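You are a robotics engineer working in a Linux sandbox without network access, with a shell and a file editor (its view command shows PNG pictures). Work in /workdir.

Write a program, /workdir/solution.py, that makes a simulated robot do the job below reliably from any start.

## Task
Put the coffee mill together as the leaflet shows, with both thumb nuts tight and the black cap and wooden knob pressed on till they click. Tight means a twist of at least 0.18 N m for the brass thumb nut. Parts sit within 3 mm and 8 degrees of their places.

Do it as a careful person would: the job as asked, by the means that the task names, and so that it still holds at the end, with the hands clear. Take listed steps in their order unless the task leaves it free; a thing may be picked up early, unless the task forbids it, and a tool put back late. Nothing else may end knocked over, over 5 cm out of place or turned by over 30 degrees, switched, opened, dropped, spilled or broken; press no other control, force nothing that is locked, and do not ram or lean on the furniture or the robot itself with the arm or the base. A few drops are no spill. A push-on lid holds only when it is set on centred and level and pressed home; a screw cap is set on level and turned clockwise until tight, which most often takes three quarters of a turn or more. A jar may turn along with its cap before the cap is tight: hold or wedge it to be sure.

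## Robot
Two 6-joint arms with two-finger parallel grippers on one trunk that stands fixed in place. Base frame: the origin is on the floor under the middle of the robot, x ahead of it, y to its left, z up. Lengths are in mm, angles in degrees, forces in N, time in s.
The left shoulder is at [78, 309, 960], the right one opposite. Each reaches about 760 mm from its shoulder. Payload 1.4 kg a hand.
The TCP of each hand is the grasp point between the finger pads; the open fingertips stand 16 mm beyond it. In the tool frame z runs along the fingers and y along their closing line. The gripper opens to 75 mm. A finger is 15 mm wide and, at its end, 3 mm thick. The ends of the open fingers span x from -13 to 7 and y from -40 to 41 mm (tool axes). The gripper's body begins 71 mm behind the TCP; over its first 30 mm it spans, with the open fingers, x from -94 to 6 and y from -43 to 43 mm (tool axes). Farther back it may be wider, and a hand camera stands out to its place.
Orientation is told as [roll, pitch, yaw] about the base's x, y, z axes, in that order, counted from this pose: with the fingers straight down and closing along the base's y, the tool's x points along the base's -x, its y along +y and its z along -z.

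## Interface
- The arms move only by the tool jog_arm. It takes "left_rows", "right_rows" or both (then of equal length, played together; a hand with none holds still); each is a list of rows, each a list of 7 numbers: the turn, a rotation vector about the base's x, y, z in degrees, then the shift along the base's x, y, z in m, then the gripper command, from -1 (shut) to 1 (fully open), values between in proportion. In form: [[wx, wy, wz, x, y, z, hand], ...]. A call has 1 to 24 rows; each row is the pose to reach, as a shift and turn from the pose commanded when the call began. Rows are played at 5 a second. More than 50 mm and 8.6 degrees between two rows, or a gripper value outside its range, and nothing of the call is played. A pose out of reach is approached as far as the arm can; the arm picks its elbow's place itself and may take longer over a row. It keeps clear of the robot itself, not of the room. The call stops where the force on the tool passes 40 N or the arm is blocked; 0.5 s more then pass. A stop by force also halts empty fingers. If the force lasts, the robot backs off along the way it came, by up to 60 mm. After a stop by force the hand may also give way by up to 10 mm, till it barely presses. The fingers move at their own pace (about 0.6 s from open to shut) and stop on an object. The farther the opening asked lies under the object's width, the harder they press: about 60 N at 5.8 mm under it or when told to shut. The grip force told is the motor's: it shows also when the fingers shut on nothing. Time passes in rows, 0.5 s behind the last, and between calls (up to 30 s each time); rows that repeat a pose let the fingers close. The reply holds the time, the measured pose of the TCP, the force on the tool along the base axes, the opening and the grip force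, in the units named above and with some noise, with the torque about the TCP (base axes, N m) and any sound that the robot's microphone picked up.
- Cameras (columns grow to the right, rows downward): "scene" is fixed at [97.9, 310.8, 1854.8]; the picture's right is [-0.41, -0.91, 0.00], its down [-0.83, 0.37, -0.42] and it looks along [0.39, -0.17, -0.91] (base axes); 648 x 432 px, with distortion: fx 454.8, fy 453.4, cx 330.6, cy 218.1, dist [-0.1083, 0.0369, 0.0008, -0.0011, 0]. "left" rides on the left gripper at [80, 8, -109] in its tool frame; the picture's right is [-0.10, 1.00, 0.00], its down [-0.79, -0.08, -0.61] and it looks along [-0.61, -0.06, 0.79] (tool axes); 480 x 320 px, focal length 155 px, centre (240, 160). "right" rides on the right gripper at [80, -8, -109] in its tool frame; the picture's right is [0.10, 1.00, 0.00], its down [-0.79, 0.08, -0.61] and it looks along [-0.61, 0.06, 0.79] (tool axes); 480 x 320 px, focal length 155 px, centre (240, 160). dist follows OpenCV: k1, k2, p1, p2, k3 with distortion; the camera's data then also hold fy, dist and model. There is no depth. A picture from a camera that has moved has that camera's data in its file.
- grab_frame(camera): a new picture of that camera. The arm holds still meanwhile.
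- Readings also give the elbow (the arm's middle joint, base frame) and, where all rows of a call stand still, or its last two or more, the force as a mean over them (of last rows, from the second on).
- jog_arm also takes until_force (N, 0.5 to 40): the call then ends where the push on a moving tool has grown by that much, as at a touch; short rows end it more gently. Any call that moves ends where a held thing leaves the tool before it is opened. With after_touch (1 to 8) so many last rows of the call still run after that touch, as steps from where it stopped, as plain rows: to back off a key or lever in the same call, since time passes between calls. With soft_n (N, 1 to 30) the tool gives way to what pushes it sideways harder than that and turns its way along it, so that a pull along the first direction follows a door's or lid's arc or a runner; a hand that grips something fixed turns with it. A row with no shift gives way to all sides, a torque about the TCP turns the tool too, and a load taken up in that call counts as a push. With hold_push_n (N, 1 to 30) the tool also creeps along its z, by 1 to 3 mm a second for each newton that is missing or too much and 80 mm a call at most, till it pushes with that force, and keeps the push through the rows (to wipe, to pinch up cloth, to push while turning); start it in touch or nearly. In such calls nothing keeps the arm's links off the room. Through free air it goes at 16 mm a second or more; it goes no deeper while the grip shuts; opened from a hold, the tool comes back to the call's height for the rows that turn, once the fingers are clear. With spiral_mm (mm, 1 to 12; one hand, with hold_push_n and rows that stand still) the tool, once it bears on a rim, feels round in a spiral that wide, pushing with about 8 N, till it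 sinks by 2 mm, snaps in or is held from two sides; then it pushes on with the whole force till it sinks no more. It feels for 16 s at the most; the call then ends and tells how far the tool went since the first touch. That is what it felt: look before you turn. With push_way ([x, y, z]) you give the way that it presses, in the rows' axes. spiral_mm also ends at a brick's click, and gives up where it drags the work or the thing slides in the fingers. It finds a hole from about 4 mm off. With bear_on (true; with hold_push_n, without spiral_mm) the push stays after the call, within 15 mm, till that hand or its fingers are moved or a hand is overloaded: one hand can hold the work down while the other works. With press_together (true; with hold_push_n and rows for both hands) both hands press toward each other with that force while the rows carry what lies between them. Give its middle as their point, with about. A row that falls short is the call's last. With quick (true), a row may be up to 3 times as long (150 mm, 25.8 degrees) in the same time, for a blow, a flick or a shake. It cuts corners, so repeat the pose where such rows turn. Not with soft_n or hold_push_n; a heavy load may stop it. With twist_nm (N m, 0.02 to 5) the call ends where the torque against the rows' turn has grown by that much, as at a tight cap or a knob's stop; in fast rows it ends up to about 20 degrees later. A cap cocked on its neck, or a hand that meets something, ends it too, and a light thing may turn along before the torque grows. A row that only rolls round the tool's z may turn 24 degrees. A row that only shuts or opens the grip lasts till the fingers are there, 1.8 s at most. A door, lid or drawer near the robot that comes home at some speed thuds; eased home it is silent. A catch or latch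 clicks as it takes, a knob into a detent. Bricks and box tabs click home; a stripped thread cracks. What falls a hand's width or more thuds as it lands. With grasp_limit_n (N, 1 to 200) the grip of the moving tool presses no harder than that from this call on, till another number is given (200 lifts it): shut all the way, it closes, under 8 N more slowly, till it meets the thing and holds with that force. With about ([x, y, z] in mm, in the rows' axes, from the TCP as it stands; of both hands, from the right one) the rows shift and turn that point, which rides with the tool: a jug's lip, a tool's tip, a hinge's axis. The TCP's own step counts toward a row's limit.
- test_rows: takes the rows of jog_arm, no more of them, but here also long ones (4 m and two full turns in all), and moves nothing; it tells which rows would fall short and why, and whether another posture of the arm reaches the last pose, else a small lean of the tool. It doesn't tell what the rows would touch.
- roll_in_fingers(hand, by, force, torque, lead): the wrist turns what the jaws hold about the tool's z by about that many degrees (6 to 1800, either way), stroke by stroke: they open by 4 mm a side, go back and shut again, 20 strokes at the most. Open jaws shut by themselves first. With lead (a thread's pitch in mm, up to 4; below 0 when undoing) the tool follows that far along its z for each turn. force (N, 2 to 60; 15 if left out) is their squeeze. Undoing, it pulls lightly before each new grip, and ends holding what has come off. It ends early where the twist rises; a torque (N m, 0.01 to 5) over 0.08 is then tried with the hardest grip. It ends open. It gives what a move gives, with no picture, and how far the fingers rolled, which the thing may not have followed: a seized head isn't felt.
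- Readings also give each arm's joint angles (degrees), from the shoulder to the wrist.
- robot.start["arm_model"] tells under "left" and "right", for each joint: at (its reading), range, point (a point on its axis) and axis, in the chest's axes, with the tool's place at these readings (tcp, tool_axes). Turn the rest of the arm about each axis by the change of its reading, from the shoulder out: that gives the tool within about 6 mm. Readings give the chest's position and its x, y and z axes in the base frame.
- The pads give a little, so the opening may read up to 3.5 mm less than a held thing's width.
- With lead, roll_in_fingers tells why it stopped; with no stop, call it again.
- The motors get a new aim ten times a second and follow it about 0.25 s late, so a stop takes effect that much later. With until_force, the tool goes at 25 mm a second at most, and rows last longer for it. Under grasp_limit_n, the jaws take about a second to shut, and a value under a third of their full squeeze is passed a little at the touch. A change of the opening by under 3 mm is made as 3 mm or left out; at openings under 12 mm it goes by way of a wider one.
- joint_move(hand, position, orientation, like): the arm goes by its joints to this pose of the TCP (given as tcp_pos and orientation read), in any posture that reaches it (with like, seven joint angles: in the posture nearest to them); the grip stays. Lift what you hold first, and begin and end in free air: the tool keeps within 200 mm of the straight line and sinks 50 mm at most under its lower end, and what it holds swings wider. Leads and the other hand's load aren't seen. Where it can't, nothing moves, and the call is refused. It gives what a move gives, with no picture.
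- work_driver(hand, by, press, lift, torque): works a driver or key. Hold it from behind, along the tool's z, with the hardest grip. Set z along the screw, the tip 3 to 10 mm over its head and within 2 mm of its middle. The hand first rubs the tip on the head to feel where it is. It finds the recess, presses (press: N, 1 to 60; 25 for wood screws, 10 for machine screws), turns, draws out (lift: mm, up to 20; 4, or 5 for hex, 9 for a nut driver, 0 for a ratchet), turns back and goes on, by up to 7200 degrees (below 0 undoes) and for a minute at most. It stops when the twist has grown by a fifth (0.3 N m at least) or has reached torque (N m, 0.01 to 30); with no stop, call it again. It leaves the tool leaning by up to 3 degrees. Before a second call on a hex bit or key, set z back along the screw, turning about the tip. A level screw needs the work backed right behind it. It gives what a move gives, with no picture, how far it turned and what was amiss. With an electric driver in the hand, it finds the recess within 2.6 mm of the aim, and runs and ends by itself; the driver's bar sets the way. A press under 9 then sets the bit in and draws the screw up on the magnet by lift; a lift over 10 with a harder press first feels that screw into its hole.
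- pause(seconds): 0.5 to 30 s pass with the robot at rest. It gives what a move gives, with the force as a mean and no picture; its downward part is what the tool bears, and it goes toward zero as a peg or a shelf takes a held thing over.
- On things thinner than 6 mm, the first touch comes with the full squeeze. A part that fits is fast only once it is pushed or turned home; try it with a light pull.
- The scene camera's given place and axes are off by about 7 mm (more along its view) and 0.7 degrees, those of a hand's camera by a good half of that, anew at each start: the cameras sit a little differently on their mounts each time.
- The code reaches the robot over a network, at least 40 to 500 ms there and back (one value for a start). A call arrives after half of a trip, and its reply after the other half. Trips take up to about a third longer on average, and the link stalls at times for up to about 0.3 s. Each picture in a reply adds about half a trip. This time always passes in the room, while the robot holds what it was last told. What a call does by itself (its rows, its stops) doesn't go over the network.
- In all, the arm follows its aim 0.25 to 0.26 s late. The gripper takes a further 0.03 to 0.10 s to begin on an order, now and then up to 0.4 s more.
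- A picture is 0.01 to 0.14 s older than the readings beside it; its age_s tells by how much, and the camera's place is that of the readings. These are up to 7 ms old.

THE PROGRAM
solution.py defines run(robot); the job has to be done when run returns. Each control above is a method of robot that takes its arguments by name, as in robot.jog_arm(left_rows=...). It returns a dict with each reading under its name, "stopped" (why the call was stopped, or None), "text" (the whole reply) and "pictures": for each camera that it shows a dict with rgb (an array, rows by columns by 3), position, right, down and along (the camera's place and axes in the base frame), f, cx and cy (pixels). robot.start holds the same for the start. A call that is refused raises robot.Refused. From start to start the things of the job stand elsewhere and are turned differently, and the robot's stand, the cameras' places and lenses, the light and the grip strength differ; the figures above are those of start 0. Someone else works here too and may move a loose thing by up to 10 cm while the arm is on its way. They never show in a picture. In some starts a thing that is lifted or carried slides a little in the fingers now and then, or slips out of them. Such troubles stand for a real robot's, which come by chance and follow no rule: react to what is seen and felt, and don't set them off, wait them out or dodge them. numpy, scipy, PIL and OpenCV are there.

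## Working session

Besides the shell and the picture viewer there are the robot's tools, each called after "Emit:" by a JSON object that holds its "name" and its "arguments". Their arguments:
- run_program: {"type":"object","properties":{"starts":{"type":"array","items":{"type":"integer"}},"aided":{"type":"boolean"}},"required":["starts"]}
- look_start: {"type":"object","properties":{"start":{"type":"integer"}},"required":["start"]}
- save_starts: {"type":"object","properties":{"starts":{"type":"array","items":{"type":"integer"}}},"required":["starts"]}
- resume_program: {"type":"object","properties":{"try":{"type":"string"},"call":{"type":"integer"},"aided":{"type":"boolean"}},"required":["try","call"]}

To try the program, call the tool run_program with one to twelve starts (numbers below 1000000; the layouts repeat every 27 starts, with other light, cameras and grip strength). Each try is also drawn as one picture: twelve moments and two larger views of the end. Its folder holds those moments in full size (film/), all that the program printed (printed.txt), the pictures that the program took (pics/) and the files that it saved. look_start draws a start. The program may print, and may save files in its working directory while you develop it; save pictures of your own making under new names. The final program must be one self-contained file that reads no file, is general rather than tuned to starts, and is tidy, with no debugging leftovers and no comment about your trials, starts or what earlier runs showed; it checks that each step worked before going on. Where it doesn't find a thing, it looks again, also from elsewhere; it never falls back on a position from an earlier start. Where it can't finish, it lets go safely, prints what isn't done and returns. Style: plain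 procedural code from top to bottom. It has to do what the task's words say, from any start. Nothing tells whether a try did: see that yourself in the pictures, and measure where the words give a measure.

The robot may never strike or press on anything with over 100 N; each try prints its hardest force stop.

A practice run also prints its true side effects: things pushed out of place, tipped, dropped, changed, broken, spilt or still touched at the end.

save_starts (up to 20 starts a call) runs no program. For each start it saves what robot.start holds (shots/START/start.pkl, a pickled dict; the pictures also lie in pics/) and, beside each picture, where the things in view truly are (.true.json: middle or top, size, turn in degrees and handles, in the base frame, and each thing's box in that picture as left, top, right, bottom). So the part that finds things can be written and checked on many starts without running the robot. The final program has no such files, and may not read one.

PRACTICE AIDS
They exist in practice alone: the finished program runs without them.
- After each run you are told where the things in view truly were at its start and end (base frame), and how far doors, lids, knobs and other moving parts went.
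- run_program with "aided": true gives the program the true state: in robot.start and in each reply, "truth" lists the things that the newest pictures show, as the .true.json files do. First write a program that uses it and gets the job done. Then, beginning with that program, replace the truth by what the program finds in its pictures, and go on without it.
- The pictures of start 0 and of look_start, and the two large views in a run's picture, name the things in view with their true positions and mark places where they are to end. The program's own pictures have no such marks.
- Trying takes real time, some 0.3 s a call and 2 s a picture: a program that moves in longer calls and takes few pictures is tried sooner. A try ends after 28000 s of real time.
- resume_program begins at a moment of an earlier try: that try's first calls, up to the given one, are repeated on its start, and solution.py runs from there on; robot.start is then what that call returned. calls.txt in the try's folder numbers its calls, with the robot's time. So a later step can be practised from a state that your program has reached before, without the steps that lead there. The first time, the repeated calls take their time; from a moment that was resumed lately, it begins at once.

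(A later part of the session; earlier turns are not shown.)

View /workdir/runs/054_start228/film.png

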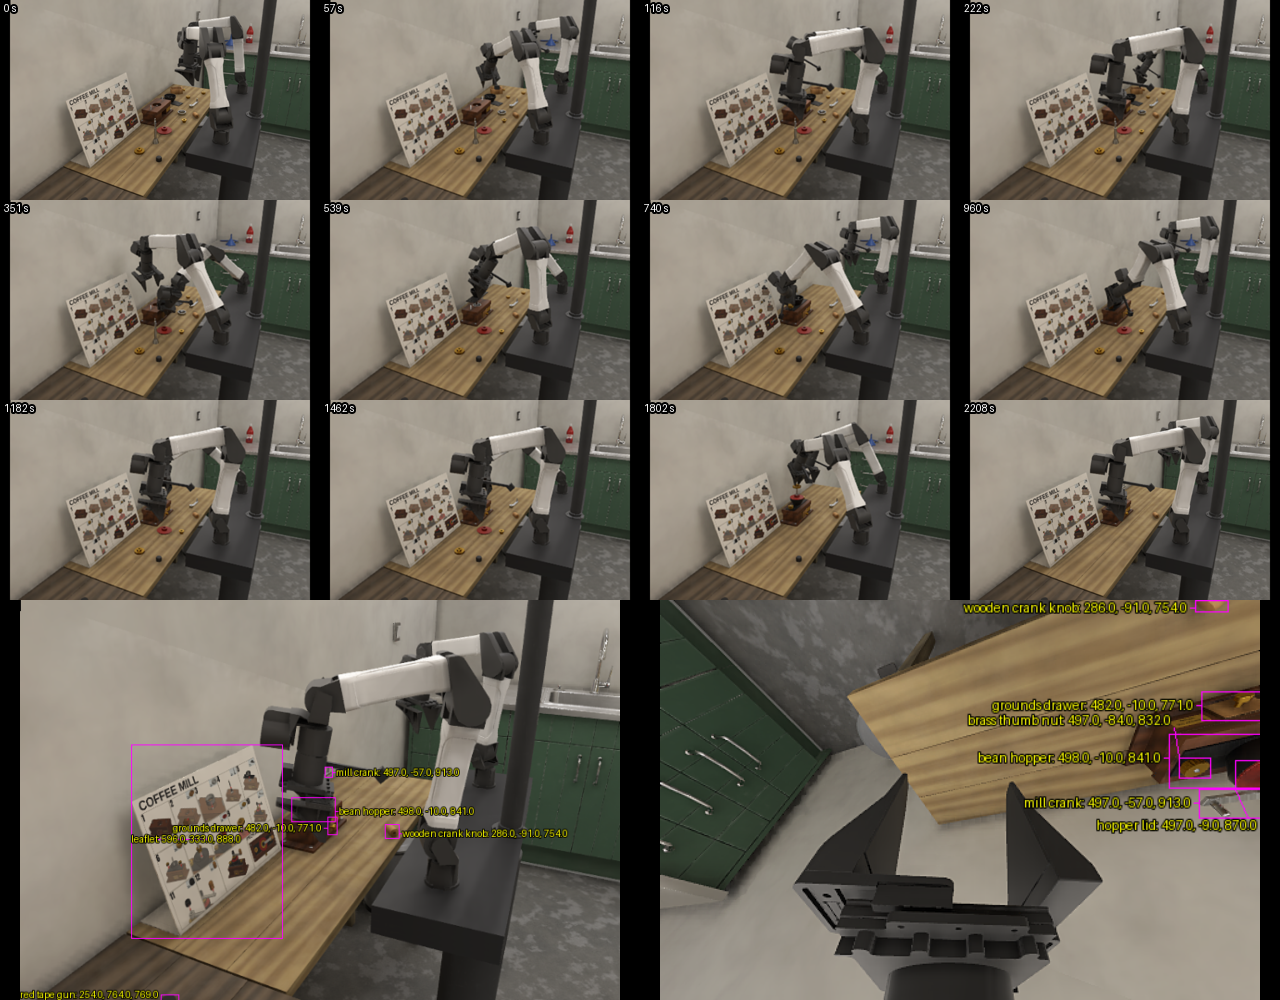

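View /workdir/runs/054_start232/film.png

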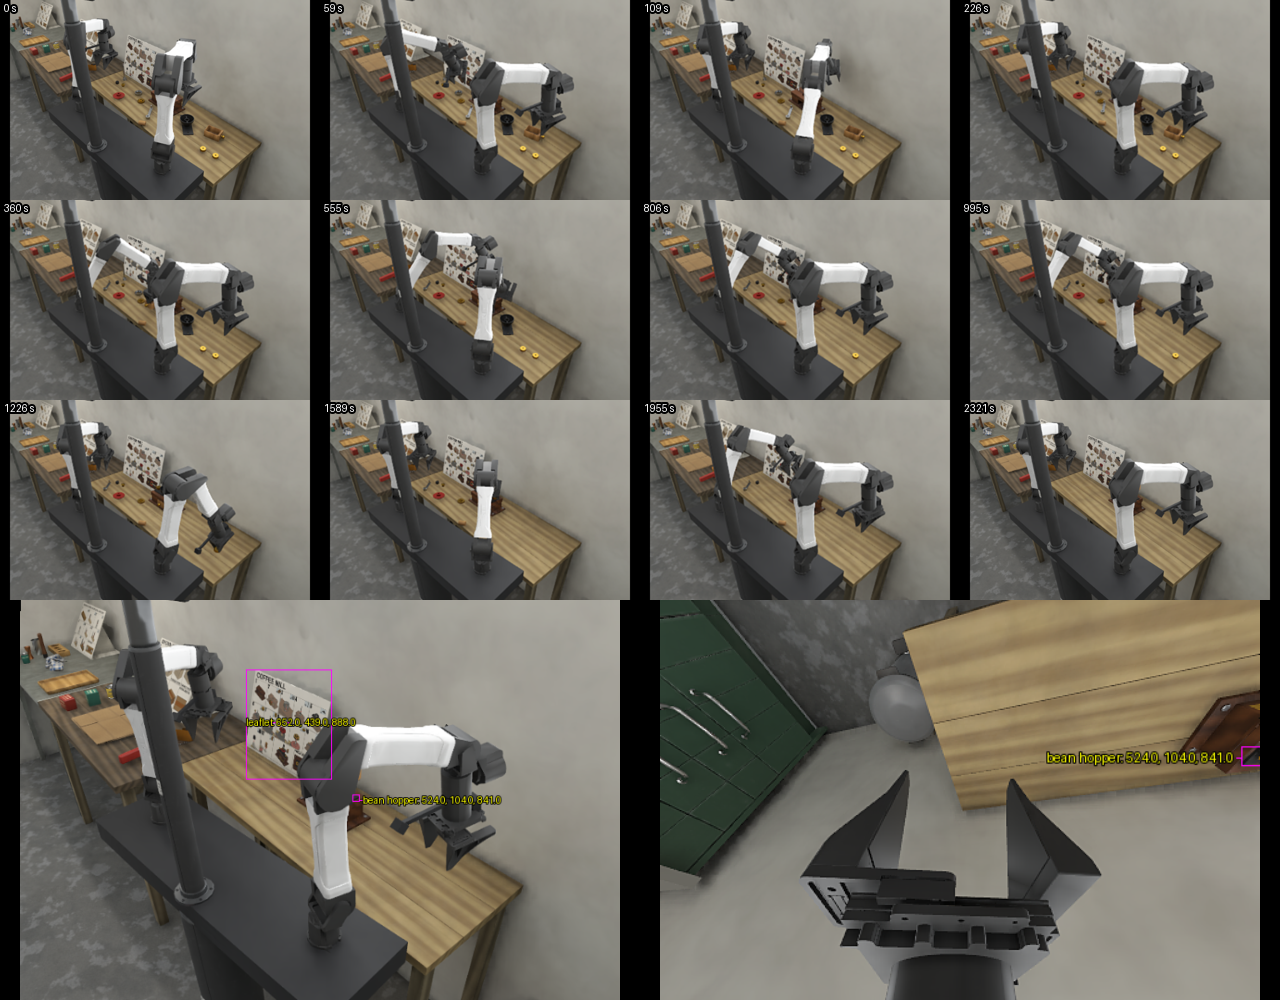

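```bash
cd /workdir && cp solution.py solution_054.py && cp -r src src_054 && sed -n 1000,1480p solution.py
```

```text
    for spread in np.linspace(0, 1.3, tries):
        change = pose(turn(chance.normal(0, [2, 2, 5]) * spread), middle + ray * chance.normal(0, 0.07) * spread)
        seen = thing("body", "body", change @ shift(-middle) @ guess)
        scores = sweep([view], seen, shift(shifts))
        seen.T, seen.score = shift(shifts[np.argmax(scores)]) @ seen.T, scores.max()
        guesses.append(seen)
    seen = max(sorted(guesses, key=lambda g: -g.score)[:2 + tries // 10],
               key=lambda g: fit([view], g, firmness(5, 40), (4, 4, 3, 3, 3, 2, 2, 2, 2)))
    view.body = seen if seen.score > 0.38 and seen.seen > 150 else None


def calibrate_arms(views):
    """Fit both arms' error models and the body's place to the views in which the body was found."""
    n, terms = len(CAL_MEAN), {}
    for view in views:
        if view.body and view.body.score > 0.75 * np.median(
                [v.body.score for v in views if v.body and v.hand == view.hand]):
            swung = lever(view.body.T, view.T)
            spread = swung @ inverse(view.body.firm + 1e-3 * np.eye(6)) @ swung.T + inverse(firmness(0.12, 0.5))
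            terms.setdefault(view.hand, []).append(
                (view.q, view.slack, inverse(view.body.T) @ view.T, np.linalg.cholesky(inverse(spread))))
    terms = {hand: [np.array(column) for column in zip(*rows)] for hand, rows in terms.items()}

    def unpack(x):
        cals = {hand: CAL_MEAN + CAL_SPREAD * x[k * n:(k + 1) * n] for k, hand in enumerate(HANDS)}
        return cals, pose(about(2, x[-1]), [10 * x[-3], 10 * x[-2], TABLE])

    def residuals(x):
        (cals, T), misses = unpack(x), [x[:2 * n]]
        for hand, (q, slack, cameras, scale) in terms.items():
            miss = difference(T @ cameras, true_pose(hand, cals[hand], q, slack) @ camera_mount(hand, cals[hand]))
            misses.append(np.einsum("ni,nij->nj", miss, scale).ravel())
        return np.concatenate(misses)

    start = np.r_[np.zeros(2 * n), np.median([v.body.T[:2, 3] for v in views if v.body], 0) / 10, 0]
    cals, T = unpack(least_squares(residuals, start, loss="soft_l1", f_scale=2, max_nfev=25, ftol=1e-4).x)
    world.things["body"] = thing("body", "body", T, "fitted")
    for hand in HANDS:
        world.arm[hand].cal = cals[hand]
    for view in views:
        before = view.T
        place_camera(view)
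        if view.body:
            view.body.T = view.T @ inverse(before) @ view.body.T


def start_up(robot):
    world.robot, world.things, world.arm, world.heard = robot, {}, {}, ""
    world.room = {"chest": block(np.eye(4), -100, 160, -450, 450, 825, 893),
                  "shoulders": block(np.eye(4), -100, 105, -360, 360, 893, 1020)}
    for hand in HANDS:
        T = read_pose(robot.start, hand)
        mount = inverse(T) @ camera_pose(robot.start["pictures"][hand])
        world.arm[hand] = Record(q=joints(hand, T), slack=np.zeros(6), cal=CAL_MEAN, drag=DRAG_MEAN,
                                 drag_doubt=np.diag(DRAG_SPREAD ** 2), pulse=np.zeros((2, 6)), told_mount=mount,
                                 mount=mount, opening=75.0, load=None)
    take_readings(robot.start)
    hold_still()


# ---------------------------------------------------------------- survey

def first_views(hand, offset):
    """Look out from close to the trunk; learn the camera's mount and the table's colour, and find the body."""
    arm, side, views, widths = world.arm[hand], 1 if hand == "left" else -1, [], []
    for azimuth, radius, tilt, arm.opening in ((20, 250, 18, 75), (-8, 250, 24, 30), (-30, 270, 32, 60)):
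        place = SHOULDER[hand] + about(2, (azimuth - offset) * side) @ [radius, 0, 35]
        travel(hand, pose(pointing(0.7 * (azimuth - offset) * side, tilt + offset / 2), place))
        views.append(look(hand))
        widths.append(arm.width)
    park(hand)
    calibrate_mount(hand, views, widths)
    for view, arm.width in zip(views, widths):
        place_camera(view)
        mask_hands(view)
    pixels = project(views[1], grid(np.arange(330, 560, 12), np.arange(-300, 400, 12), [TABLE]))
    arm.table_tone = np.median(sample(views[1].tone, pixels[sample(views[1].mask, pixels) == 0]), 0)
    inside = grid(np.linspace(-45, 45, 5), np.linspace(-90, 90, 11), np.linspace(5, 72, 4))
    places = grid(np.arange(300, 850, 8), np.arange(-250, 400, 8), [TABLE])
    for view in views:
        d = view.tone - arm.table_tone
        m = (d[..., 1] > 0.06) & (d[..., 1] < 0.33) & (d[..., 0] < 0.03) & (d[..., 2] < d[..., 1] - 0.08)
        cover = sample(np.where(view.mask > 0, np.float32(0.3), m), project(view, places[:, None] + inside)).mean(1)
        if cover.max() > 0.6:
            sight_body(view, shift(places[np.argmax(cover)]), 50)
    return views


def find_furniture(views):
    body = world.things["body"]
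    world.table = thing("table", "table", body.T)
    search(views, world.table, firmness(np.array([0.01, 0.01, 1]), np.array([30, 30, 0.01])), (40, 60, 0), 4)
    world.drawer_lane = block(body.T, -165, -50, -42, 42, 0, 60)
    world.room["wall"] = block(world.table.T, 146, 300, -900, 900, 0, 700)
    leaflets = [thing("leaflet", "leaflet", body.T @ pose(about(2, yaw) @ about(1, 15), [0, 360, 0]), "fixed")
                for yaw in range(-12, 13, 4)]
    prior = firmness(np.array([0.3, 0.3, 3]), np.array([200, 200, 1]))
    views = best_views(views, leaflets[3], 6)
    world.things["leaflet"] = max(leaflets, key=lambda item: search(views, item, prior, (130, 180, 0), 5, 1))


def behind_leaflet(points):
    local = apply(inverse(world.things["leaflet"].T), points)
    return (local[:, 0] > 0) & (np.abs(local[:, 1]) < 210)


def high_poses(hand, n=900):
    """Random poses that keep well clear of everything."""
    azimuth, radius, height, tilt, side, roll = chance.uniform(
        (-65, 150, -45, -20, -25, -100), (65, 620, 50, 55, 25, 100), (n, 6)).T
    T = pose(pointing(azimuth, tilt) @ about(0, side) @ about(2, roll),
             SHOULDER[hand] + about(2, azimuth)[:, :, 0] * radius[:, None] + np.outer(height, UP))
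    T = T[joint_room(hand, T) > 6]
    return T[clearance(hand, T, world.arm[hand].opening) > 35]


def sharpness(view, cameras, points):
    """How well each of the camera poses would show each point, from 0 to 1."""
    local = apply(inverse(cameras), points)
    free = sample(view.mask, project(Record(**{**vars(view), "T": np.eye(4)}), local)) == 0
    for k, camera in enumerate(cameras):
        free[k] &= ~hidden_by(world.things["body"], points, camera[:3, 3])
    return free * np.minimum(1, (220 / np.linalg.norm(local, axis=2)) ** 2)


def more_views(views, count, focus, calibrating=False):
    """Add views of what has been seen least, chiefly around focus; for calibrating, of the body from new postures."""
    body = world.things["body"]
    cells = apply(world.table.T, grid(np.arange(-235, 130, 25), np.arange(-575, 590, 25), [10]))
    cells = cells[~behind_leaflet(cells) & (distance_to(body, cells) > 15)]
    weights = np.where(distance_to(focus, cells) < 90, 3 if focus is body else 30, 1)
    corners = apply(body.T, grid((-60, 60), (-100, 0, 100), [BODY_TOP + 2]))
    world.room["unknown"] = block(world.table.T, -260, 150, -900, 900, 0, 140)
    for hand in HANDS:
        T, sample_view = high_poses(hand), look(hand)
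        cameras = T @ camera_mount(hand, world.arm[hand].cal)
        shown = sharpness(sample_view, cameras, cells)
        body_shown = np.sqrt(sharpness(sample_view, cameras, corners)).mean(1)
        for _ in range(count):
            cover = sum(sharpness(v, v.T[None], cells)[0] for v in views)
            gain = (np.exp(-cover) - np.exp(-cover - shown)) @ weights
            if calibrating:
                postures = [sample_view.q] + [v.q for v in views if v.hand == hand]
                gain += 3 * body_shown ** 2 * np.linalg.norm(joints(hand, T)[:, None] - postures, axis=2).min(1) ** 0.5
            travel(hand, *T[np.argsort(-gain)])
            views.append(look(hand))
            if calibrating:
                sight_body(views[-1], body.T, 12)
                calibrate_arms(views)
        park(hand)
    del world.room["unknown"]


# ---------------------------------------------------------------- finding the parts

RED, BRASS, BEECH, GREY, PLAIN, UNSEEN = range(6)
COLOURS = {"lid": RED, "hopper": GREY, "drawer": BEECH, "crank": GREY, "dial": BRASS, "ring": GREY,
           "knob": BEECH, "spindle": GREY, "cap": GREY, "left nut": BRASS, "right nut": BRASS, "bush": BRASS}
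LAYERS, CELL = (3, 9, 15, 24, 34), 4.0


def colour_labels(view):
    """The colour of each pixel; grey counts only in front of the table, as wall and leaflet are grey too."""
    _, red, yellow = np.moveaxis(view.tone - world.arm[view.hand].table_tone, -1, 0)
    red = red - 0.6 * yellow
    grey = (yellow < -0.045) & (np.abs(red) < 0.06)
    over_table = np.zeros(grey.shape, np.uint8)
    for value, item in ((1, world.table), (0, world.things["leaflet"])):
        points = points_of(item)
        points = points[(points - view.T[:3, 3]) @ view.T[:3, 2] > 10]
        if len(points):
            cv2.fillConvexPoly(over_table, cv2.convexHull(project(view, points).astype(np.int32)), value)
    unseen = (view.mask > 0) | grey & (cv2.erode(over_table, np.ones((9, 9))) == 0)
    return np.select([unseen, grey, red > 0.3, (yellow > 0.14) & (red < 0.03), (red > 0.028) & (red < 0.15)],
                     [UNSEEN, GREY, RED, BRASS, BEECH], PLAIN)


def colour_shares(views, points):
    """For each point and colour, the share of the views that show that colour there."""
    votes = np.zeros((len(points), UNSEEN + 1))
    for view in views:
        eye, labels = view.T[:3, 3], colour_labels(view)
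        column, row = np.clip(project(view, points).round(), 0, np.array(labels.shape[::-1]) - 1).astype(int).T
        seen = np.flatnonzero(labels[row, column] != UNSEEN)
        seen = seen[~hidden_by(world.things["body"], points[seen], eye)]
        votes[seen, labels[row[seen], column[seen]]] += (250 / np.linalg.norm(points[seen] - eye, axis=1)) ** 3
    return votes / (votes.sum(1, keepdims=True) + 0.05)


def on_table(turn_spread, shift_spread):
    return firmness(np.array([0.01, 0.01, turn_spread]), np.array([shift_spread, shift_spread, 0.3]))


def colour_cover(item, shares):
    """For each cell of the table, how well a colour fills the item there and stays out of its surroundings."""
    reach = int((item.shape.radius + np.linalg.norm(item.shape.middle[:2])) / CELL) + 3
    around = grid(LAYERS, *[CELL * np.arange(-reach, reach + 1)] * 2)[:, [1, 2, 0]]
    gap = distance_to(item, around).reshape(len(LAYERS), 2 * reach + 1, -1)
    shell = (gap.min(0) > 4) & (gap.min(0) < 12) & (gap < 12)
    pattern = np.float32((gap < 0) / (gap < 0).sum() - shell / shell.sum())
    return sum(cv2.filter2D(s, -1, p, borderType=cv2.BORDER_CONSTANT) for s, p in zip(shares, pattern)).ravel()


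def edge_cover(views, item, places):
    """For each cell of the table, how well the item's outline there meets the pictures' edges."""
    cover, tiles = np.zeros(len(places)), (places // 100 + 0.5) * [100, 100, 0]
    for tile in np.unique(tiles, axis=0):
        there, inside = thing(item.name, item.kind, world.table.T @ shift(tile) @ item.T), (tiles == tile).all(1)
        moves = world.table.T @ shift(places[inside]) @ item.T @ inverse(there.T)
        cover[inside] = sweep(best_views(views, there, 4), there, moves)
    return cover


def gap_around(part):
    """Distance from a part to the nearest other thing."""
    return min(distance_to(item, points_of(part)[::4]).min() for item in world.things.values() if item.name != part.name)


def likeliest(views, name, shares, places, fallen):
    """The part where its colour and its outline agree best with the views."""
    kind, options = name.split()[-1], []
    poses = resting_poses(kind, LEANS[kind][:None if fallen else 1])
    covers = np.array([colour_cover(thing(name, kind, T), shares) for T in poses])
    if kind == "spindle":  # It mirrors its surroundings, so its colour tells little.
        covers = covers / 4 + [1.5 * edge_cover(views, thing(name, kind, T), places) for T in poses]
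    span = 4 + 0.15 * SHAPES[kind].radius
    shifts = grid(*[np.arange(-span, span, 2.5)] * 2, [0])
    while len(options) < 4 and covers.max() > max([0.15] + [2 * p.evidence - 1 for p in options]):
        near = np.linalg.norm(places - places[covers.max(0).argmax()], axis=1) < 35
        guesses = []
        for T, cover in zip(poses, covers[:, near]):
            if cover.max() > 0.8 * covers.max():
                part = thing(name, kind, world.table.T @ shift(places[near][cover.argmax()]) @ T)
                chosen = guesses[0].views if guesses else best_views(views, part, 4)
                scores = sweep(chosen, part, shift(shifts))
                part.T = shift(shifts[scores.argmax()]) @ part.T
                guesses.append(Record(part=part, views=chosen, cover=cover.max(), score=scores.max()))
        guesses = sorted(guesses, key=lambda g: -g.score)[:4]
        for g in guesses:
            fit(g.views, g.part, on_table(8, 8))
            g.part.evidence = (g.cover / 2 + g.part.score) * (g.part.seen > 25 and gap_around(g.part) > -3)
        options.append(max((g.part for g in guesses), key=lambda p: p.evidence))
        covers[:, near] = 0
    return max(options, key=lambda p: p.evidence, default=None)


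def hole_evidence(views, knob):
    """Positive where the views show a dark spot at the end of the knob that is taken to be its hole."""
    evidence = 0.0
    for view in views:
        eye = apply(inverse(knob.T), view.T[:3, 3])
        seen = Record(**vars(knob))
        if unit(eye)[2] < -0.2 and fit([view], seen, firmness(1, 2)) > 0.15:
            hole, face = (apply(seen.T, circle(radius, [0, 0, 0])[:, :3]) for radius in (1.5, 8))
            if not sample(view.mask, project(view, face)).any() and not any(
                    hidden_by(t, face, view.T[:3, 3]).any() for t in world.things.values() if t.kind != "knob"):
                dark, bright = (np.median(sample(view.tone, project(view, p))[:, 0]) for p in (hole, face))
                evidence += (bright - dark - 0.11) * (380 * eye[2] / (eye @ eye)) ** 2
    return evidence


def front_evidence(views, drawer):
    """How well the views show the drawer's outline, and brass where its pull is taken to be."""
    fit(best_views(views, drawer, 8), drawer, on_table(8, 8))
    pull = apply(drawer.T, grid((-62, -58), (-4, 0, 4), (18, 22, 26)))
    return drawer.score + colour_shares(views, pull)[:, BRASS].mean() / 2


def turned_round(part):
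    flip = pose(about(1, 180), 2 * part.shape.middle) if part.kind == "knob" else pose(about(2, 180), [-7, 0, 0])
    return Record(**{**vars(part), "T": part.T @ flip})


def choose_end(views, part, margin=0.0):
    """The knob and the drawer look much alike from both ends; tell whether the part had to be turned round."""
    evidence, turned = {"knob": hole_evidence, "drawer": front_evidence}.get(part.kind), turned_round(part)
    wrong = evidence and evidence(views, turned) > evidence(views, Record(**vars(part))) + margin
    if wrong:
        part.T = turned.T
    return wrong


def find_parts(views, fallen):
    """Add to the known things those of the missing parts that the views show."""
    xs, ys = np.arange(-250, 150, CELL), np.arange(-600, 600, CELL)
    places = grid(xs, ys, [0])
    floor = apply(world.table.T, places)
    shares = colour_shares(views, np.vstack([floor + z * UP for z in LAYERS]))
    shares = np.float32(np.split(shares, len(LAYERS)))
    shares[:, behind_leaflet(floor)] = 0
    known = list(world.things.values())
    for name in [name for name in COLOURS if name not in world.things]:
        while known:
            shares[:, distance_to(known.pop(), floor[:, None] + np.outer(LAYERS, UP)).min(1) < 6] = 0
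        part = likeliest(views, name, shares[..., COLOURS[name]].reshape(-1, len(xs), len(ys)), places, fallen)
        if part and part.evidence > 0.53 and part.score > 0.25:
            choose_end(views, part)
            world.things[name] = part
            known.append(part)


def look_for_parts(views, focus):
    """Look from more and more places till all parts are found."""
    for _ in range(4):
        if views:
            find_parts(views, fallen=focus is not world.table)
        missing = [name for name in COLOURS if name not in world.things]
        if not missing:
            return
        more_views(views, 3, focus)
    raise Trouble("not found: " + ", ".join(missing))


def tell_bush_from_nuts(views):
    """Of the three small brass parts, take the one that looks least like a nut for the bush."""
    names = "bush", "right nut", "left nut"
    pairs = [[thing(name, kind, world.things[name].T) for kind in ("bush", "nut")] for name in names]
    for part in sum(pairs, []):
        search(best_views(views, part, 6), part, on_table(8, 8), (4, 4, 0), 2)
    (bush, _), *others = sorted(pairs, key=lambda pair: pair[1].score - pair[0].score)
    for name, part in zip(names, [bush] + sorted((nut for _, nut in others), key=lambda nut: nut.T[1, 3])):
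        world.things[name].T = part.T


def survey():
    for hand in HANDS:
        park(hand)
    for offset in (0, 10, 20):
        views = first_views("left", offset) + first_views("right", offset)
        if sum(bool(view.body) for view in views) > 1:
            break
    else:
        raise Trouble("the mill's body is not found")
    calibrate_arms(views)
    find_furniture(views)
    more_views(views, 8, world.things["body"], calibrating=True)
    find_furniture(views)
    look_for_parts(views, world.table)
    tell_bush_from_nuts(views)


# ---------------------------------------------------------------- choosing grasps

AZIMUTHS, TILTS = np.arange(0, 360, 10), (-30, -15, 0, 10, 20, 28, 35, 42, 48, 55, 65)
FROM_ABOVE, FROM_BELOW, ALL_ROUND = range(-90, 91, 5), range(95, 270, 5), range(0, 360, 5)
ROUGH = 0.1  # The worth of a grip that serves only to move a part on the table or to set it upright.
TIPPING = (15, -15, 103, -103)  # Leans from which a part that is let go tips toward upright.


def grip(width, pad, azimuths=AZIMUTHS, tilts=TILTS, bank=0, worth=1.0):
    """Rows of the width gripped, the pads' place (ahead, to the side, up), the fingers' direction and the worth."""
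    return np.array([(width, *pad, azimuth, tilt, bank, worth) for azimuth, tilt in product(azimuths, tilts)])


def rough(width, pad, tilts=TILTS, azimuths=AZIMUTHS):
    return grip(width, pad, azimuths, tilts, worth=ROUGH)


GRIPS = {
    "drawer": [grip(54.8, (-26, 0, 30), [0]), grip(54.8, (10, 0, 30), [180]),
               grip(10.4, (0, 41.4, 42), [90]), grip(10.4, (0, -41.4, 42), [270]),
               rough(54.8, (0, 0, 20), ALL_ROUND, [0, 180]),
               rough(3.3, (0, -37.8, 42), FROM_ABOVE[6:-6], [90]), rough(3.3, (0, 37.8, 42), FROM_ABOVE[6:-6], [270])]
    + [rough(3.2, (ahead, side, 40), TILTS, [0, 180]) for ahead, side in product((-20, 0, 20), (25.8, -25.8))],
    "ring": [grip(49.8, (0, 0, 18)), rough(49.8, (0, 0, 14), FROM_ABOVE), rough(49.8, (0, 0, 3), FROM_BELOW)],
    "spindle": [grip(11.4, (0, 0, 62)), grip(9.6, (0, 0, 102)),
                rough(11.4, (-3, 0, 45), range(40, 121, 5)), rough(11.4, (3, 0, 45), range(-120, -39, 5))],
    "hopper": [grip(27.0, (0, 0, 37), AZIMUTHS[np.abs(wrap(AZIMUTHS, 180)) <= 30], TILTS[2:-2])]
    + [grip(3.2, (0, side, 46), AZIMUTHS[np.abs(wrap(AZIMUTHS, 180)) <= 60], worth=0.11) for side in (38.3, -38.3)]
    + [rough(3.2, (0, side, 48), FROM_ABOVE, [90, 270]) for side in (38.3, -38.3)],
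    "nut": [grip(29.4, (0, 0, 16)), rough(29.4, (0, 0, 14), FROM_ABOVE), rough(29.4, (0, 0, 3.5), FROM_BELOW)],
    "bush": [grip(26.4, (0, 0, 19)), rough(26.4, (0, 0, 16), FROM_ABOVE), rough(17.8, (0, 0, -1.5), FROM_BELOW[8:-8])],
    "lid": [grip(29.6, (0, 0, 23)), rough(70, (0, 0, -6), FROM_BELOW[6:-6])],
    "dial": [grip(23.8, (0, 0, 21)), rough(47.4, (0, 0, 9), FROM_ABOVE), rough(47.4, (0, 0, 1), FROM_BELOW)],
    "crank": [grip(23.0, (0, 0, 18.5), AZIMUTHS[3::6]), rough(23.0, (0, 0, 17), FROM_ABOVE[6:-6], [90, 270])]
    + [rough(15.6, (ahead, 0, 11), TILTS, [0 if ahead > 0 else 180]) for ahead in (-60, -35, 35, 60)]
    + [grip(5, (ahead, -3, 2.5), [0 if ahead > 0 else 180], TILTS, 90, ROUGH) for ahead in (-45, 45)],
    "cap": [grip(25.6, (0, 0, 15.5)), rough(25.6, (0, 0, 13), FROM_ABOVE), rough(25.6, (0, 0, 4), FROM_BELOW)],
    "knob": [grip(27.8, (0, 0, 22), tilts=range(-120, 121, 10)),
             grip(27.8, (0, 0, 20), tilts=range(130, 231, 10), worth=0.5),
             grip(39.1, (0, 0, 19.5), ALL_ROUND, [0], 90, ROUGH)],
}
WEIGHTS = {"drawer": 0.7, "ring": 1.1, "spindle": 1.05, "hopper": 2.3, "nut": 0.6, "bush": 0.25, "lid": 0.6,
           "dial": 1.4, "crank": 1.2, "cap": 0.15, "knob": 0.2}


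def grasps(kind):
    """Tool poses in the part's frame; grasps of one family are alike but for the part's symmetry."""
    rows = np.vstack(GRIPS[kind])
    width, pad, (azimuth, tilt, bank, worth) = rows[:, 0], rows[:, 1:4], rows[:, 4:].T
    family = np.unique(np.c_[pad, azimuth % SYMMETRY.get(kind, 10), tilt], axis=0, return_inverse=True)[1].ravel()
    T = pose(about(2, azimuth)) @ pose(about(0, bank) @ pointing(0, tilt), pad) @ shift(-PAD)
    return Record(T=T, width=width, family=family, worth=worth)


def opening_for(width):
    return min(width + 16, 75)


def ease(hand, paths, opening, ignore=()):
    """How well the arm can pass along each of the paths (n, k, 4, 4): up to 1, and below 0 where it cannot."""
    merit = np.minimum(1, (joint_room(hand, paths).min(1) - 2) / 14)
    for T in np.moveaxis(paths, 1, 0):
        able = merit > 0
        if able.any():
            gap = clearance(hand, T[able], opening, ignore=ignore, other_arm=False)
            merit[able] = np.minimum(merit[able], (gap - 6) / 8)
    return merit * np.maximum(1 - np.abs(joints(hand, paths[:, 0])[:, 3:] - [40, 0, 0]).sum(1) / 400, 0.1)


def grasp_ease(part, options, poses, ignore=()):
    """Ease of each grasp for each hand, with the part at each of the poses in turn."""
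    merit, paths = np.full((2, len(options.T)), -1.0), poses @ options.T[:, None]
    for (k, hand), width in product(enumerate(HANDS), set(options.width)):
        chosen = (np.abs(paths[:, 0, 2, 1]) < 0.16) & (options.width == width)
        if part.kind in ("spindle", "crank"):
            centres, radii = balls(hand, options.T, width)
            away = np.linalg.norm(centres - options.T[:, None, :3, 3], axis=2) > 55
            chosen &= ~(away & (distance_to(thing("", part.kind, np.eye(4)), centres) < radii + 1))[:, :-5].any(1)
        merit[k, chosen] = ease(hand, paths[chosen], opening_for(width), [part.name, *ignore])
    return merit


def lifting(T):
    return raised(T, np.array([0, 25, 55]))


def easiest_pick(part, without=()):
    """The ease of the easiest grasp of a part, were some other parts not there, and the balls round that hand."""
    options = grasps(part.kind)
    merit = grasp_ease(part, options, lifting(part.T), [item.name for item in without])
    k, best = np.unravel_index(merit.argmax(), merit.shape)
    centres, radii = balls(HANDS[k], lifting(part.T) @ options.T[best], opening_for(options.width[best]))
    return Record(ease=merit.max(), centres=centres, radii=radii)


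def in_the_way(part):
    """The loose parts that keep the hands from a part."""
    free = easiest_pick(part, loose_parts())
    if easiest_pick(part).ease >= min(free.ease, 0.3):
        return []
    return [item for item in loose_parts() if (distance_to(item, free.centres) - free.radii).min() < 10]


def shut_in_later(part):
    """Whether a part will be hard to get at once those before it are on the mill."""
    now, earlier = world.things, list(STEPS)[:list(STEPS).index(part.name)]
    world.things = {**now, **{name: thing(name, now[name].kind, seat_of(name), "fitted") for name in earlier}}
    later, world.things = easiest_pick(part, loose_parts()), now
    return later.ease < 0.3


def free_spots(part, count, leans):
    """Poses on the front of the table, away from everything, at which a part can be put down."""
    poses = np.array([resting_poses(part.kind, [angle])[0] for angle in leans])
    places = chance.uniform([-225, -520, 0], [-40, 520, 0], (2000, 3))
    spots = world.table.T @ pose(about(2, chance.choice(AZIMUTHS, 2000)), places) @ chance.choice(poses, 2000)
    points = apply(spots, part.shape.edges[::8, :3])
    others = [t for t in world.things.values() if t is not part] + list(world.room.values())
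    others += [world.drawer_lane] * (world.things["drawer"].state != "fitted" and part.name != "drawer")
    gap = np.min([distance_to(item, points).min(1) for item in others], 0)
    edge = apply(inverse(world.table.T), points)[..., 0].min(1) + 245 - 50 * upset(part.kind, spots)
    gap = np.minimum(gap, 2 * edge)
    return spots[np.argsort(-np.minimum(gap, 30), kind="stable")[:np.clip((gap > 18).sum(), 5, count)]]


def plan(part, poses, aside=False):
    """The first move of the easiest way to bring a part to the poses, by way of the table if need be or if aside.

    Gives the hand, the grasp's width, the tool's pose in the part's frame, the part's next pose and whether
    that is the first of the poses.
    """
    options = grasps(part.kind)
    members = options.family == np.arange(options.family.max() + 1)[:, None]

    def node(path, worth=options.worth):
        merit = np.where(members, grasp_ease(part, options, path)[:, None] * worth, -1)
        return Record(T=path[0], merit=merit.max(2).ravel(), grasp=merit.argmax(2).ravel(), worth=1.0)

    def best_next(here, nodes):
        worth = np.array([np.clip(np.minimum(here.merit, n.merit), 0, 1) * n.worth for n in nodes])
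```

```bash
cd /workdir && sed -n 1480,1900p solution.py
```

```text
        worth = np.array([np.clip(np.minimum(here.merit, n.merit), 0, 1) * n.worth for n in nodes])
        worth *= [1 + (here.merit + n.merit) / 1e3 for n in nodes]
        k, choice = np.unravel_index(worth.argmax(), worth.shape)
        return worth.max(), nodes[k], choice

    start, goal, spots = node(lifting(part.T)), node(poses, options.worth * (options.worth > ROUGH)), []
    if aside or part.state == "loose" and best_next(start, [goal])[0] < min(start.merit.max(), goal.merit.max(), 0.6) / 2:
        leans = LEANS[part.kind] + TIPPING if upset(part.kind, part.T) else LEANS[part.kind][:1]
        spots = [node(lifting(T)) for T in free_spots(part, 30 + 20 * len(leans), leans)]
        for spot in spots:
            spot.worth = 0.3 * best_next(spot, [goal])[0] + 1e-9
        for spot in 2 * spots:
            spot.worth = max(spot.worth, 0.3 * best_next(spot, spots)[0])
    worth, end, choice = best_next(start, [goal] * (not aside) + spots)
    if worth <= 0 or goal.merit.max() <= 0 and not aside:
        raise Trouble(f"the {part.name} or its place cannot be reached")
    grasp = options.T[start.grasp[choice]]
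    return Record(hand=HANDS[choice // len(members)], width=options.width[start.grasp[choice]], grasp=grasp,
                  goal=end.T @ options.T[end.grasp[choice]] @ inverse(grasp), direct=end is goal)


# ---------------------------------------------------------------- taking and watching

def recheck(views, part, span):
    """Correct a part's place by pictures from close by, unless it is hidden in the last."""
    if visible_edges(views[-1], part).weights.sum() < 15:
        return
    seen = Record(**vars(part))
    if part.state == "loose":
        seen.T = grounded(part.kind, part.T)
    views = views[:-1] + [Record(**{**vars(views[-1]), "doubt": 0.1})]
    search(views[-1:], seen, on_table(5, span), (span, span, 0), 1.5)
    fit(views, seen, firmness(np.array([0.1, 0.1, 5]), np.array([2, 2, 1])))
    T, score = seen.T, fit(views[-1:], seen, firmness(0.1, 0.3))
    if score < 0.25:
        part.state = "lost"
        raise Trouble(f"the {part.name} is no longer where it was")
    part.T, part.score = T, score
    if part.state == "loose" and len(views) == 2 and choose_end(views, part, 0.12):
        raise Trouble(f"the {part.name} lies the other way round")


def find_in_hand(views, hand):
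    """Fit the held part, which may have slipped, to the views; the holder's comes first."""
    arm = world.arm[hand]
    part, T = arm.load[0], views[0].T @ inverse(camera_mount(hand, arm.cal))
    if arm.width < 1:
        raise Trouble(f"the {part.name} slipped out of the fingers")
    views[0].doubt = 0.1
    axes = np.kron(np.eye(2), T[:3, :3])
    prior = axes @ firmness(np.array([1, 3, 1]), np.array([1.5, 0.5, 1.5])) @ axes.T
    best = thing(part.name, part.kind, T @ arm.load[1])
    first = fit(views, best, prior)
    if first < max(0.35, part.score - 0.07):
        pitch, spin = grid(range(-35, 36, 5), (-4, 0, 4) if part.kind in SYMMETRY else [0]).T
        poses = T @ pose(about(1, pitch), PAD) @ shift(-PAD) @ arm.load[1] @ pose(about(2, spin))
        shifts = grid(np.arange(-9, 10, 1.5), [0], np.arange(-9, 10, 1.5)) @ T[:3, :3].T
        pads = apply(T, grid(range(-4, 7, 2), (-arm.width / 2, arm.width / 2), range(-4, 15, 2)))
        gaps = distance_to(thing(part.name, part.kind, T @ arm.load[1]), pads - shifts[:, None]).min(1)
        slid = best_fit(views, part, poses, shifts[gaps < max(gaps.min(), 0) + 0.3], prior)
        best = slid if slid.score > first + 0.02 else best
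    if best.score < 0.22:
        raise Trouble(f"the {part.name} is not seen in the fingers")
    part.T, part.score, arm.load = best.T, best.score, (part, inverse(T) @ best.T)
    return part.T


def watch(hand, point, eye, move=np.zeros(3), steepest=45):
    """Bring a camera to see a point and the mill, across the sight from eye and clear of the other hand's move."""
    arm, n = world.arm[hand], 8000
    if not arm.load:
        set_fingers(hand, 75)
    view, mount = look(hand), camera_mount(hand, arm.cal)
    azimuth, elevation, distance, skew, tilt, roll = chance.uniform(
        (-180, 8, 120, -45, 45 - steepest, -40), (180, steepest, 360, 45, 75, 40), (n, 6)).T
    rays = (about(2, azimuth) @ about(1, elevation))[:, :, 0]
    T = pose(pointing(azimuth + skew, tilt) @ about(2, roll), point - distance[:, None] * rays) @ shift(-mount[:3, 3])
    corners = apply(world.things["body"].T, grid((-49, 49), (-94, 94), (8, BODY_TOP)))
    track = point + np.outer((-0.65, 0, 0.65), move)
    local = apply(inverse(T @ mount), np.vstack([point + grid(*[(-22, 22)] * 3), corners, track]))
    free = sample(view.mask, project(Record(**{**vars(view), "T": np.eye(4)}), local)) == 0
    across = np.abs(np.sin(np.radians(azimuth - heading(point - eye))))
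    merit = (0.2 + across) * (0.3 + free[:, 8:16].mean(1)) / np.sqrt(distance * np.abs(local[:, :8, 2].mean(1)))
    for spot, shown in zip(track, free[:, 16:].T):  # The leaflet's print behind a part looks like edges of it.
        beyond = spot + 900 * unit(spot - point + distance[:, None] * rays)
        merit *= np.where(shown & ~hidden_by(world.things["leaflet"], beyond, spot), 1, 0.75)
    merit *= np.minimum(joints(hand, T)[:, 2] / 55, 1)
    merit *= free[:, :8].all(1) & (joint_room(hand, T) > 5) & ~hidden_by(world.things["body"], point - 120 * rays, point)
    for k in np.argsort(-merit)[:np.count_nonzero(merit)]:
        if clearance(hand, shift(np.linspace(-30 * UP, -move, 5)) @ T[k], 75, arm.load).min() > 15:
            path = route(hand, T[k])
            if path is not None:
                go_along(hand, path)
                return True
    return False


def look_on(holder, point, move):
    """Bring the other hand's camera to watch the holder's move."""
    watch(OTHER[holder], point, apply(tool(holder), world.arm[holder].mount[:3, 3]), move)


def examine(part, span):
    """Look at a part that fell or was pushed from close by and from several sides, and find how it lies now."""
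    views, middle = [], middle_of(part)
    for hand in sorted(HANDS, key=lambda h: (bool(world.arm[h].load), np.linalg.norm(middle - SHOULDER[h]))):
        park(OTHER[hand])
        while len(views) < 4 and watch(hand, middle, (views[-1].T if views else tool(hand))[:3, 3], steepest=70):
            views.append(look(hand))
    if not views:
        raise Trouble(f"the {part.name} cannot be seen from close by")
    shifts, options = grid(*[np.arange(-span, span + 1, 2)] * 2, [0]), []
    for angle in LEANS[part.kind]:
        poses = resting_poses(part.kind, [angle])
        poses = grounded(part.kind, shift(middle - apply(poses, part.shape.middle)) @ poses)
        options.append(best_fit(views, part, poses, shifts, on_table(8, 8)))
    best = max(options, key=lambda option: option.score - 0.06 * upset(part.kind, option.T))
    poses = grounded(part.kind, nudged(best.T, grid(*[range(-18, 19, 6)] * 2, *[[0]] * 4)))
    propped = best_fit(views, part, poses, shifts, firmness(5, 5))
    best = propped if propped.score > best.score + 0.08 else best
    part.T, part.score, part.state = best.T, best.score, "loose" if best.score > 0.25 else "lost"
    if part.state == "lost":
        raise Trouble(f"the {part.name} is not where it was expected")
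    choose_end(views, part)


def pick(part, move):
    """Grip a part and, if it lies on the table, lift it."""
    hand, arm, views, loose = move.hand, world.arm[move.hand], [], part.state == "loose"
    park(OTHER[hand])
    arm.opening = opening_for(move.width)
    pace = 4 if clearance(hand, lifting(part.T) @ move.grasp, arm.opening, ignore=[part.name]).min() < 10 else 8
    above = raised(part.T @ move.grasp, np.array([90, 70, 55, 35]))
    travel(hand, *above[np.argsort(-np.minimum(clearance(hand, above, arm.opening), 12), kind="stable")])
    for span, height in ((12, 35), (9, 3), (5, 0)):
        views.append(look(hand))
        recheck(views, part, span)
        if height:
            glide(hand, raised(part.T @ move.grasp, height), pace)
    settle(hand, part.T @ move.grasp)
    held = inverse(tool(hand)) @ part.T
    if tool(hand)[2, 3] > (part.T @ move.grasp)[2, 3] + 8:
        part.state = "lost" if loose else part.state
        draw_back(hand)
        raise Trouble(f"the fingers do not get down to the {part.name}")
    set_fingers(hand, 0)
    if abs(arm.width - move.width) > 4.5 or arm.width < 1:
        part.state = "lost" if loose else part.state
        raise Trouble(f"the fingers missed the {part.name}")
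    held[1, 3] = inverse(move.grasp)[1, 3]
    part.state, part.entered, arm.load = "held", not loose, (part, held)
    arm.drag, arm.drag_doubt[-1, -1] = np.r_[arm.drag[:-1], WEIGHTS[part.kind]], DRAG_SPREAD[-1] ** 2
    if loose:
        world.heard = ""
        glide(hand, raised(tool(hand), 40), pace + 2)
        find_in_hand([look(hand)], hand)


def let_go(hand):
    """Open the fingers and draw back the clearest way."""
    arm = world.arm[hand]
    if arm.load:
        arm.load[0].state, arm.load = "placed" if arm.load[0].entered else "loose", None
    set_fingers(hand, opening_for(arm.width))
    draw_back(hand)


def draw_back(hand):
    T, arm = tool(hand), world.arm[hand]
    ways = about(1, np.arange(90, 271, 15))[:, :, 2] @ T[:3, :3].T
    paths = shift(ways[:, None] * np.array([12, 25, 40])[:, None]) @ T
    merit = np.minimum(clearance(hand, paths, arm.width), 25).sum(1) + 5 * np.minimum(joint_room(hand, paths).min(1), 0)
    glide(hand, paths[merit.argmax(), -1], 8)


def put_down(hand, spot=None):
    """Put the held part down at a spot or, failing that, at the free one that the arm reaches best."""
    arm = world.arm[hand]
    part = arm.load[0]

    def ease_at(spots):
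        return ease(hand, lifting(spots[:, None]) @ inverse(arm.load[1]), opening_for(arm.width))

    park(OTHER[hand])
    if spot is None or ease_at(spot[None]) < -0.2:
        spots = free_spots(part, 900, LEANS[part.kind] + TIPPING[:2])
        merit = ease_at(spots) * np.where(upset(part.kind, spots), 0.1, 1)
        merit /= 1 + np.linalg.norm(spots - part.T, axis=(1, 2)) / 2000
        spot = spots[max(np.argsort(-merit)[:25], key=lambda k: min(
            merit[k], easiest_pick(thing(part.name, part.kind, spots[k])).ease + 0.2))]
    travel(hand, *raised(spot, np.array([25, 50])) @ inverse(arm.load[1]))
    find_in_hand([look(hand)], hand)
    if ease_at(spot[None]) < -0.2:
        spot = grounded(part.kind, part.T)
    glide(hand, raised(spot, 12) @ inverse(arm.load[1]))
    glide(hand, raised(spot, -2) @ inverse(arm.load[1]), 3)
    sink(hand, raised(spot, 1) @ inverse(arm.load[1]), 2)
    if part.T[2, 3] > spot[2, 3] + 8:
        raise Trouble(f"the {part.name} does not get down to the table")
    part.T = pose(spot[:3, :3], [*part.T[:2, 3], spot[2, 3]])
    let_go(hand)
    if upset(part.kind, spot):
        examine(part, 30)


def move_away(part, waiting=()):
    """Put a part on a free spot of the table."""
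    make_room(part, waiting)
    move = plan(part, stations(part.name), aside=True)
    pick(part, move)
    put_down(move.hand, move.goal)


def make_room(part, waiting=()):
    """Get a part out from behind the mill if it is out of reach there, and move its neighbours if need be."""
    waiting, spindle, body = (*waiting, part.name), world.things["spindle"], world.things["body"]
    x, y, _ = apply(inverse(body.T), middle_of(part))
    if x > 55 and spindle.state == "loose" and part is not spindle and easiest_pick(part, loose_parts()).ease < 0.1:
        lane = block(body.T, 55, 150, min(y - 80, -220), y, 0, 50)
        for other in sorted(loose_parts(), key=lambda item: item.T[1, 3]):
            if other.name not in waiting and distance_to(lane, points_of(other)).min() < 0:
                move_away(other, waiting)
        push_out(part, spindle)
    for other in in_the_way(part):
        if other.name not in waiting:
            move_away(other, waiting)


def push_out(part, spindle):
    """Slide a part along the wall with the spindle's foot, a little at a time, till a hand can get at it.

    The foot draws the ring by its hole and pushes the other parts from behind.
    """
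    hand = None
    for _ in range(12):
        middle = np.r_[middle_of(part)[:2], TABLE + 8]
        ahead = apply(inverse(on_body(0, 0, 0)), middle)[1] - 150
        way = unit(on_body(min(95, 345 + ahead * 0.9), ahead, 8)[:3, 3] - middle)
        behind = 0 if part.kind == "ring" else ((points_of(part) - middle) @ way).min() - 24
        stroke = raised(shift(middle + np.outer(behind + np.array([0, 45, 34, 34, 0]), way)), np.array([0, 0, 0, 35, 35]))
        turned = stroke @ pose(about(2, AZIMUTHS))[:, None]
        if hand and ease(hand, turned @ inverse(world.arm[hand].load[1]), 20).max() < 0.1:
            hand = put_down(hand)
        hand = hand or fetch(spindle, stroke)[0]
        paths = turned @ inverse(world.arm[hand].load[1])
        path = paths[ease(hand, paths, 20).argmax()]
        park(OTHER[hand])
        travel(hand, path[-1])
        settle(hand, raised(path[-1], -10), world.arm[hand].load[1][:3, 3], np.diag([0.3, 0.3, 0.1, 0.7, 0.7, 0.1]))
        for goal in [*shift(np.outer([0] if behind else [0, 8, -8], np.cross(UP, way))) @ path[0], *path[1:-1]]:
            glide(hand, goal, 3)
        part.T = shift(20 * way) @ part.T
        examine(part, 28)
        if easiest_pick(part, loose_parts()).ease > 0.5:
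            break
    put_down(hand)


def fetch(part, poses):
    """Get a part into a hand that can bring it to the poses."""
    for _ in range(7):
        if part.state == "loose":
            make_room(part)
        move = plan(part, poses)
        pick(part, move)
        if move.direct:
            return move.hand, move.goal
        put_down(move.hand, move.goal)
    raise Trouble(f"the {part.name} cannot be gripped the right way round")


# ---------------------------------------------------------------- lining up and lowering

def follow_stack(views):
    """Refit the spindle and what rides on it, which lean and swing in their seats."""
    stack = [item for item in map(world.things.get, ("spindle", "dial", "cap", "crank")) if item.state == "fitted"]
    spindle, leader, pivot = stack[0], stack[-1], apply(seat_of("spindle"), [0, 0, 35])

    def leaning(vector):
        return pose(turn(vector), pivot) @ shift(-pivot)

    is_crank = leader.kind == "crank"
    leans, yaws, sags = (range(-3, 4), range(-45, 46, 3), (0.5, 2.5, 4.5)) if is_crank else (range(-6, 7), [0], [0])
    options = grid(leans, leans, [0], yaws, sags)
    turned = about(2, heading(leader.T[:3, 0]) + options[:, 3]) @ about(1, options[:, 4])
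    upright = pose(turned, seat_of(leader.name)[:3, 3])
    poses = leaning(options[:, :3]) @ upright
    scores = sweep(views, leader, poses @ inverse(leader.T), None) - 0.002 * (options[:, :2] ** 2).sum(1)
    guesses = {k: thing(leader.name, leader.kind, poses[k]) for k in np.argsort(-scores)[:5]}
    prior = firmness(np.array([0.9, 0.9, 3]), 0.6)
    best = guesses[max(guesses, key=lambda k: fit(views, guesses[k], prior, expected=upright[k]))]
    if best.score > 0.25:
        leader.T, leader.score = best.T, best.score
    if leader is not spindle:
        leant = leaning(np.degrees(np.cross(UP, unit(apply(leader.T, [0, 0, 9]) - pivot))))
        for item in stack[:-1]:
            item.T = leant @ seat_of(item.name)
        fit(views, spindle, firmness(0.2, 0.1))


def measure(hand):
    """Find where the held part is; while it follows a loose pin, as if that pin were at home."""
    views, (part, held) = [anchor(look(h)) for h in (hand, OTHER[hand])], world.arm[hand].load
    if views[1].sure and not views[0].sure:  # Where the part hides the mill from its holder, the other view counts.
        part.T = before = views[0].T @ inverse(camera_mount(hand, world.arm[hand].cal)) @ held
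        if search(views[1:], seen := Record(**vars(part)), firmness(0.3, 3), (15, 15, 6), 3) > 0.3:
            views[0].T = shift(difference(seen.T, before)[3:]) @ views[0].T
    T, step = find_in_hand(views, hand), STEPS[part.name]
    if part.kind == "knob" and not part.entered and choose_end(views, part, 0.2):
        world.arm[hand].load = part, inverse(tool(hand)) @ part.T
        raise Trouble("the knob is upside down")
    if step.guide:
        follow_stack(views)
    if not step.guide or T[2, 3] < seat_of(part.name)[2, 3] + step.guided:
        return T
    offset = apply(seat_of(step.guide) @ inverse(world.things[step.guide].T), T[:3, 3]) - T[:3, 3]
    return shift(np.clip(offset, -4, 4) if part.entered and step.guide == "spindle" else offset) @ T


def carry_to(hand, T, goal, step=6.0):
    """Move the held part, which was just seen at T, to goal."""
    arm = world.arm[hand]
    if clearance(hand, goal @ inverse(arm.load[1]), arm.width, other_arm=False) < -3:
        raise Trouble(f"the {arm.load[0].name} has slid too far in the fingers")
    glide(hand, goal @ inverse(T) @ tool(hand), step)
    learn_drag(hand)


def nearest(hand, goal, T, most=4):
    """The goal; for a round part, turned about its upright axis toward T by so much at most."""
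    is_round = world.arm[hand].load[0].kind not in SYMMETRY
    return nudged(goal, np.clip(difference(T, goal), -most, most) * [0, 0, is_round, 0, 0, 0])


def lower(hand, T, goal):
    """Bring the held part, which was just seen at T, over goal and then down to it, by stages and by sight."""
    part, heights = world.arm[hand].load[0], [T[2, 3]]
    while len(heights) < 6 or heights[-1] < heights[-5] - 3:
        goal = nearest(hand, goal, T)
        miss = difference(T, goal)
        if miss[5] < 5:
            return T
        stage = raised(goal, max(miss[5] - (25 if np.abs(miss[:5]).max() < 2.5 else 5), 0))
        if part.entered and len(heights) > 1 and heights[-1] > heights[-2] - 2:
            sink(hand, raised(goal, miss[5] - 5) @ inverse(T) @ tool(hand), 3)
        else:
            carry_to(hand, T, stage, 3)
        T = measure(hand)
        heights.append(T[2, 3])
    depth = seat_of(part.name)[2, 3] + STEPS[part.name].mouths[0][0] - T[2, 3]
    part.entered &= depth > (92 if part.kind == "hopper" else 9)  # The spindle may have passed beside the hopper's hub.
    if not part.entered:
        glide(hand, raised(tool(hand), max(depth - 9, 0)), 4)
    raise Trouble(f"the {part.name} sticks")


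def line_up(hand, T, goal, point, allowed):
    """Bring a point of the held part, just seen at T, to where it is at goal, to within what is allowed."""
    for _ in range(4):
        miss = difference(goal @ shift(point), T @ shift(point))
        if np.all(np.abs(miss) < allowed):
            break
        wanted = goal @ inverse(T) @ tool(hand)
        if np.any(np.abs(miss) > [3.5, 3.5, 7, 9, 5, 6]):
            carry_to(hand, T, goal, 4)
        settle(hand, wanted, apply(world.arm[hand].load[1], point), np.diag(1.4 / allowed))
        T = measure(hand)
    return T


def aim(hand, T, mouth, tolerance):
    """Hover where a dip of the shoulder alone, which strays least, takes the held part to the mouth of its place."""
    arm = world.arm[hand]
    allowed = np.array([3, 3, 0.3 if arm.load[0].kind == "hopper" else 6, tolerance, tolerance, 4.5])
    for _ in range(7):
        point = arm.load[1][:3, 3]
        rise = jacobian(hand, arm.q, point)[:, 1]
        rise = rise / rise[5]
        gauge = np.eye(6)
        gauge[:5, 5] = -rise[:5]
        gauge /= allowed[:, None]
        goal = nudged(nearest(hand, mouth, T), 6.5 * rise)
        miss = difference(goal, T)
        if np.abs(gauge @ miss).max() < 1:
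            break
        if np.any(np.abs(miss) > [3.5, 3.5, 7, 4, 4, 6]) or miss[5] > 4.5:
            carry_to(hand, T, raised(goal, 1.5), 4)
        else:
            settle(hand, goal @ inverse(T) @ tool(hand), point, 1.4 * gauge)
        T = measure(hand)
    return T


def dip(hand, depth):
    """Let the tool down, or up, by the shoulder alone."""
    q = world.arm[hand].q
    step = np.eye(6)[1] * -depth / jacobian(hand, q, PAD)[5, 1]
    play(hand, command_for(hand, q, np.sign(step)) + np.outer(np.minimum(np.arange(10) / 7, 1), step))


def sink(hand, goal, most=5.0, axes=FINGERS_DOWN, point=(0, 0, 0)):
    """Lead the tool to goal along the last of the axes.

    While the point of its load is held up, it presses harder and harder, up to most (N), and feels round.
    """
    arm, force = world.arm[hand], 0
    point = apply(arm.load[1], point)
    miss = (apply(goal, point) - apply(tool(hand), point)) @ axes
    while force <= most and miss[2] > 1:
        q = motor_angles(hand, shift(-max(miss[2] - 4, 0) * axes[:, 2]) @ goal)
        command = command_for(hand, q, np.clip((q - arm.q) / 0.25, -1, 1))
        pushes = np.vstack([about(2, np.arange(8) * 90.0) @ [0.7, 0, 1], UP]) + np.clip(miss / 5, -0.5, 0.5) * [1, 1, 0]
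        play(hand, command + strain(hand, q, force * pushes @ axes.T, point))
        before, miss = miss, (apply(goal, point) - apply(tool(hand), point)) @ axes
        force = force + 1 if miss[2] > before[2] - 1.5 else 0
        if np.hypot(*miss[:2]) > 7:
            break


def clicked():
    """Whether a catch was heard since the last part left the table."""
```

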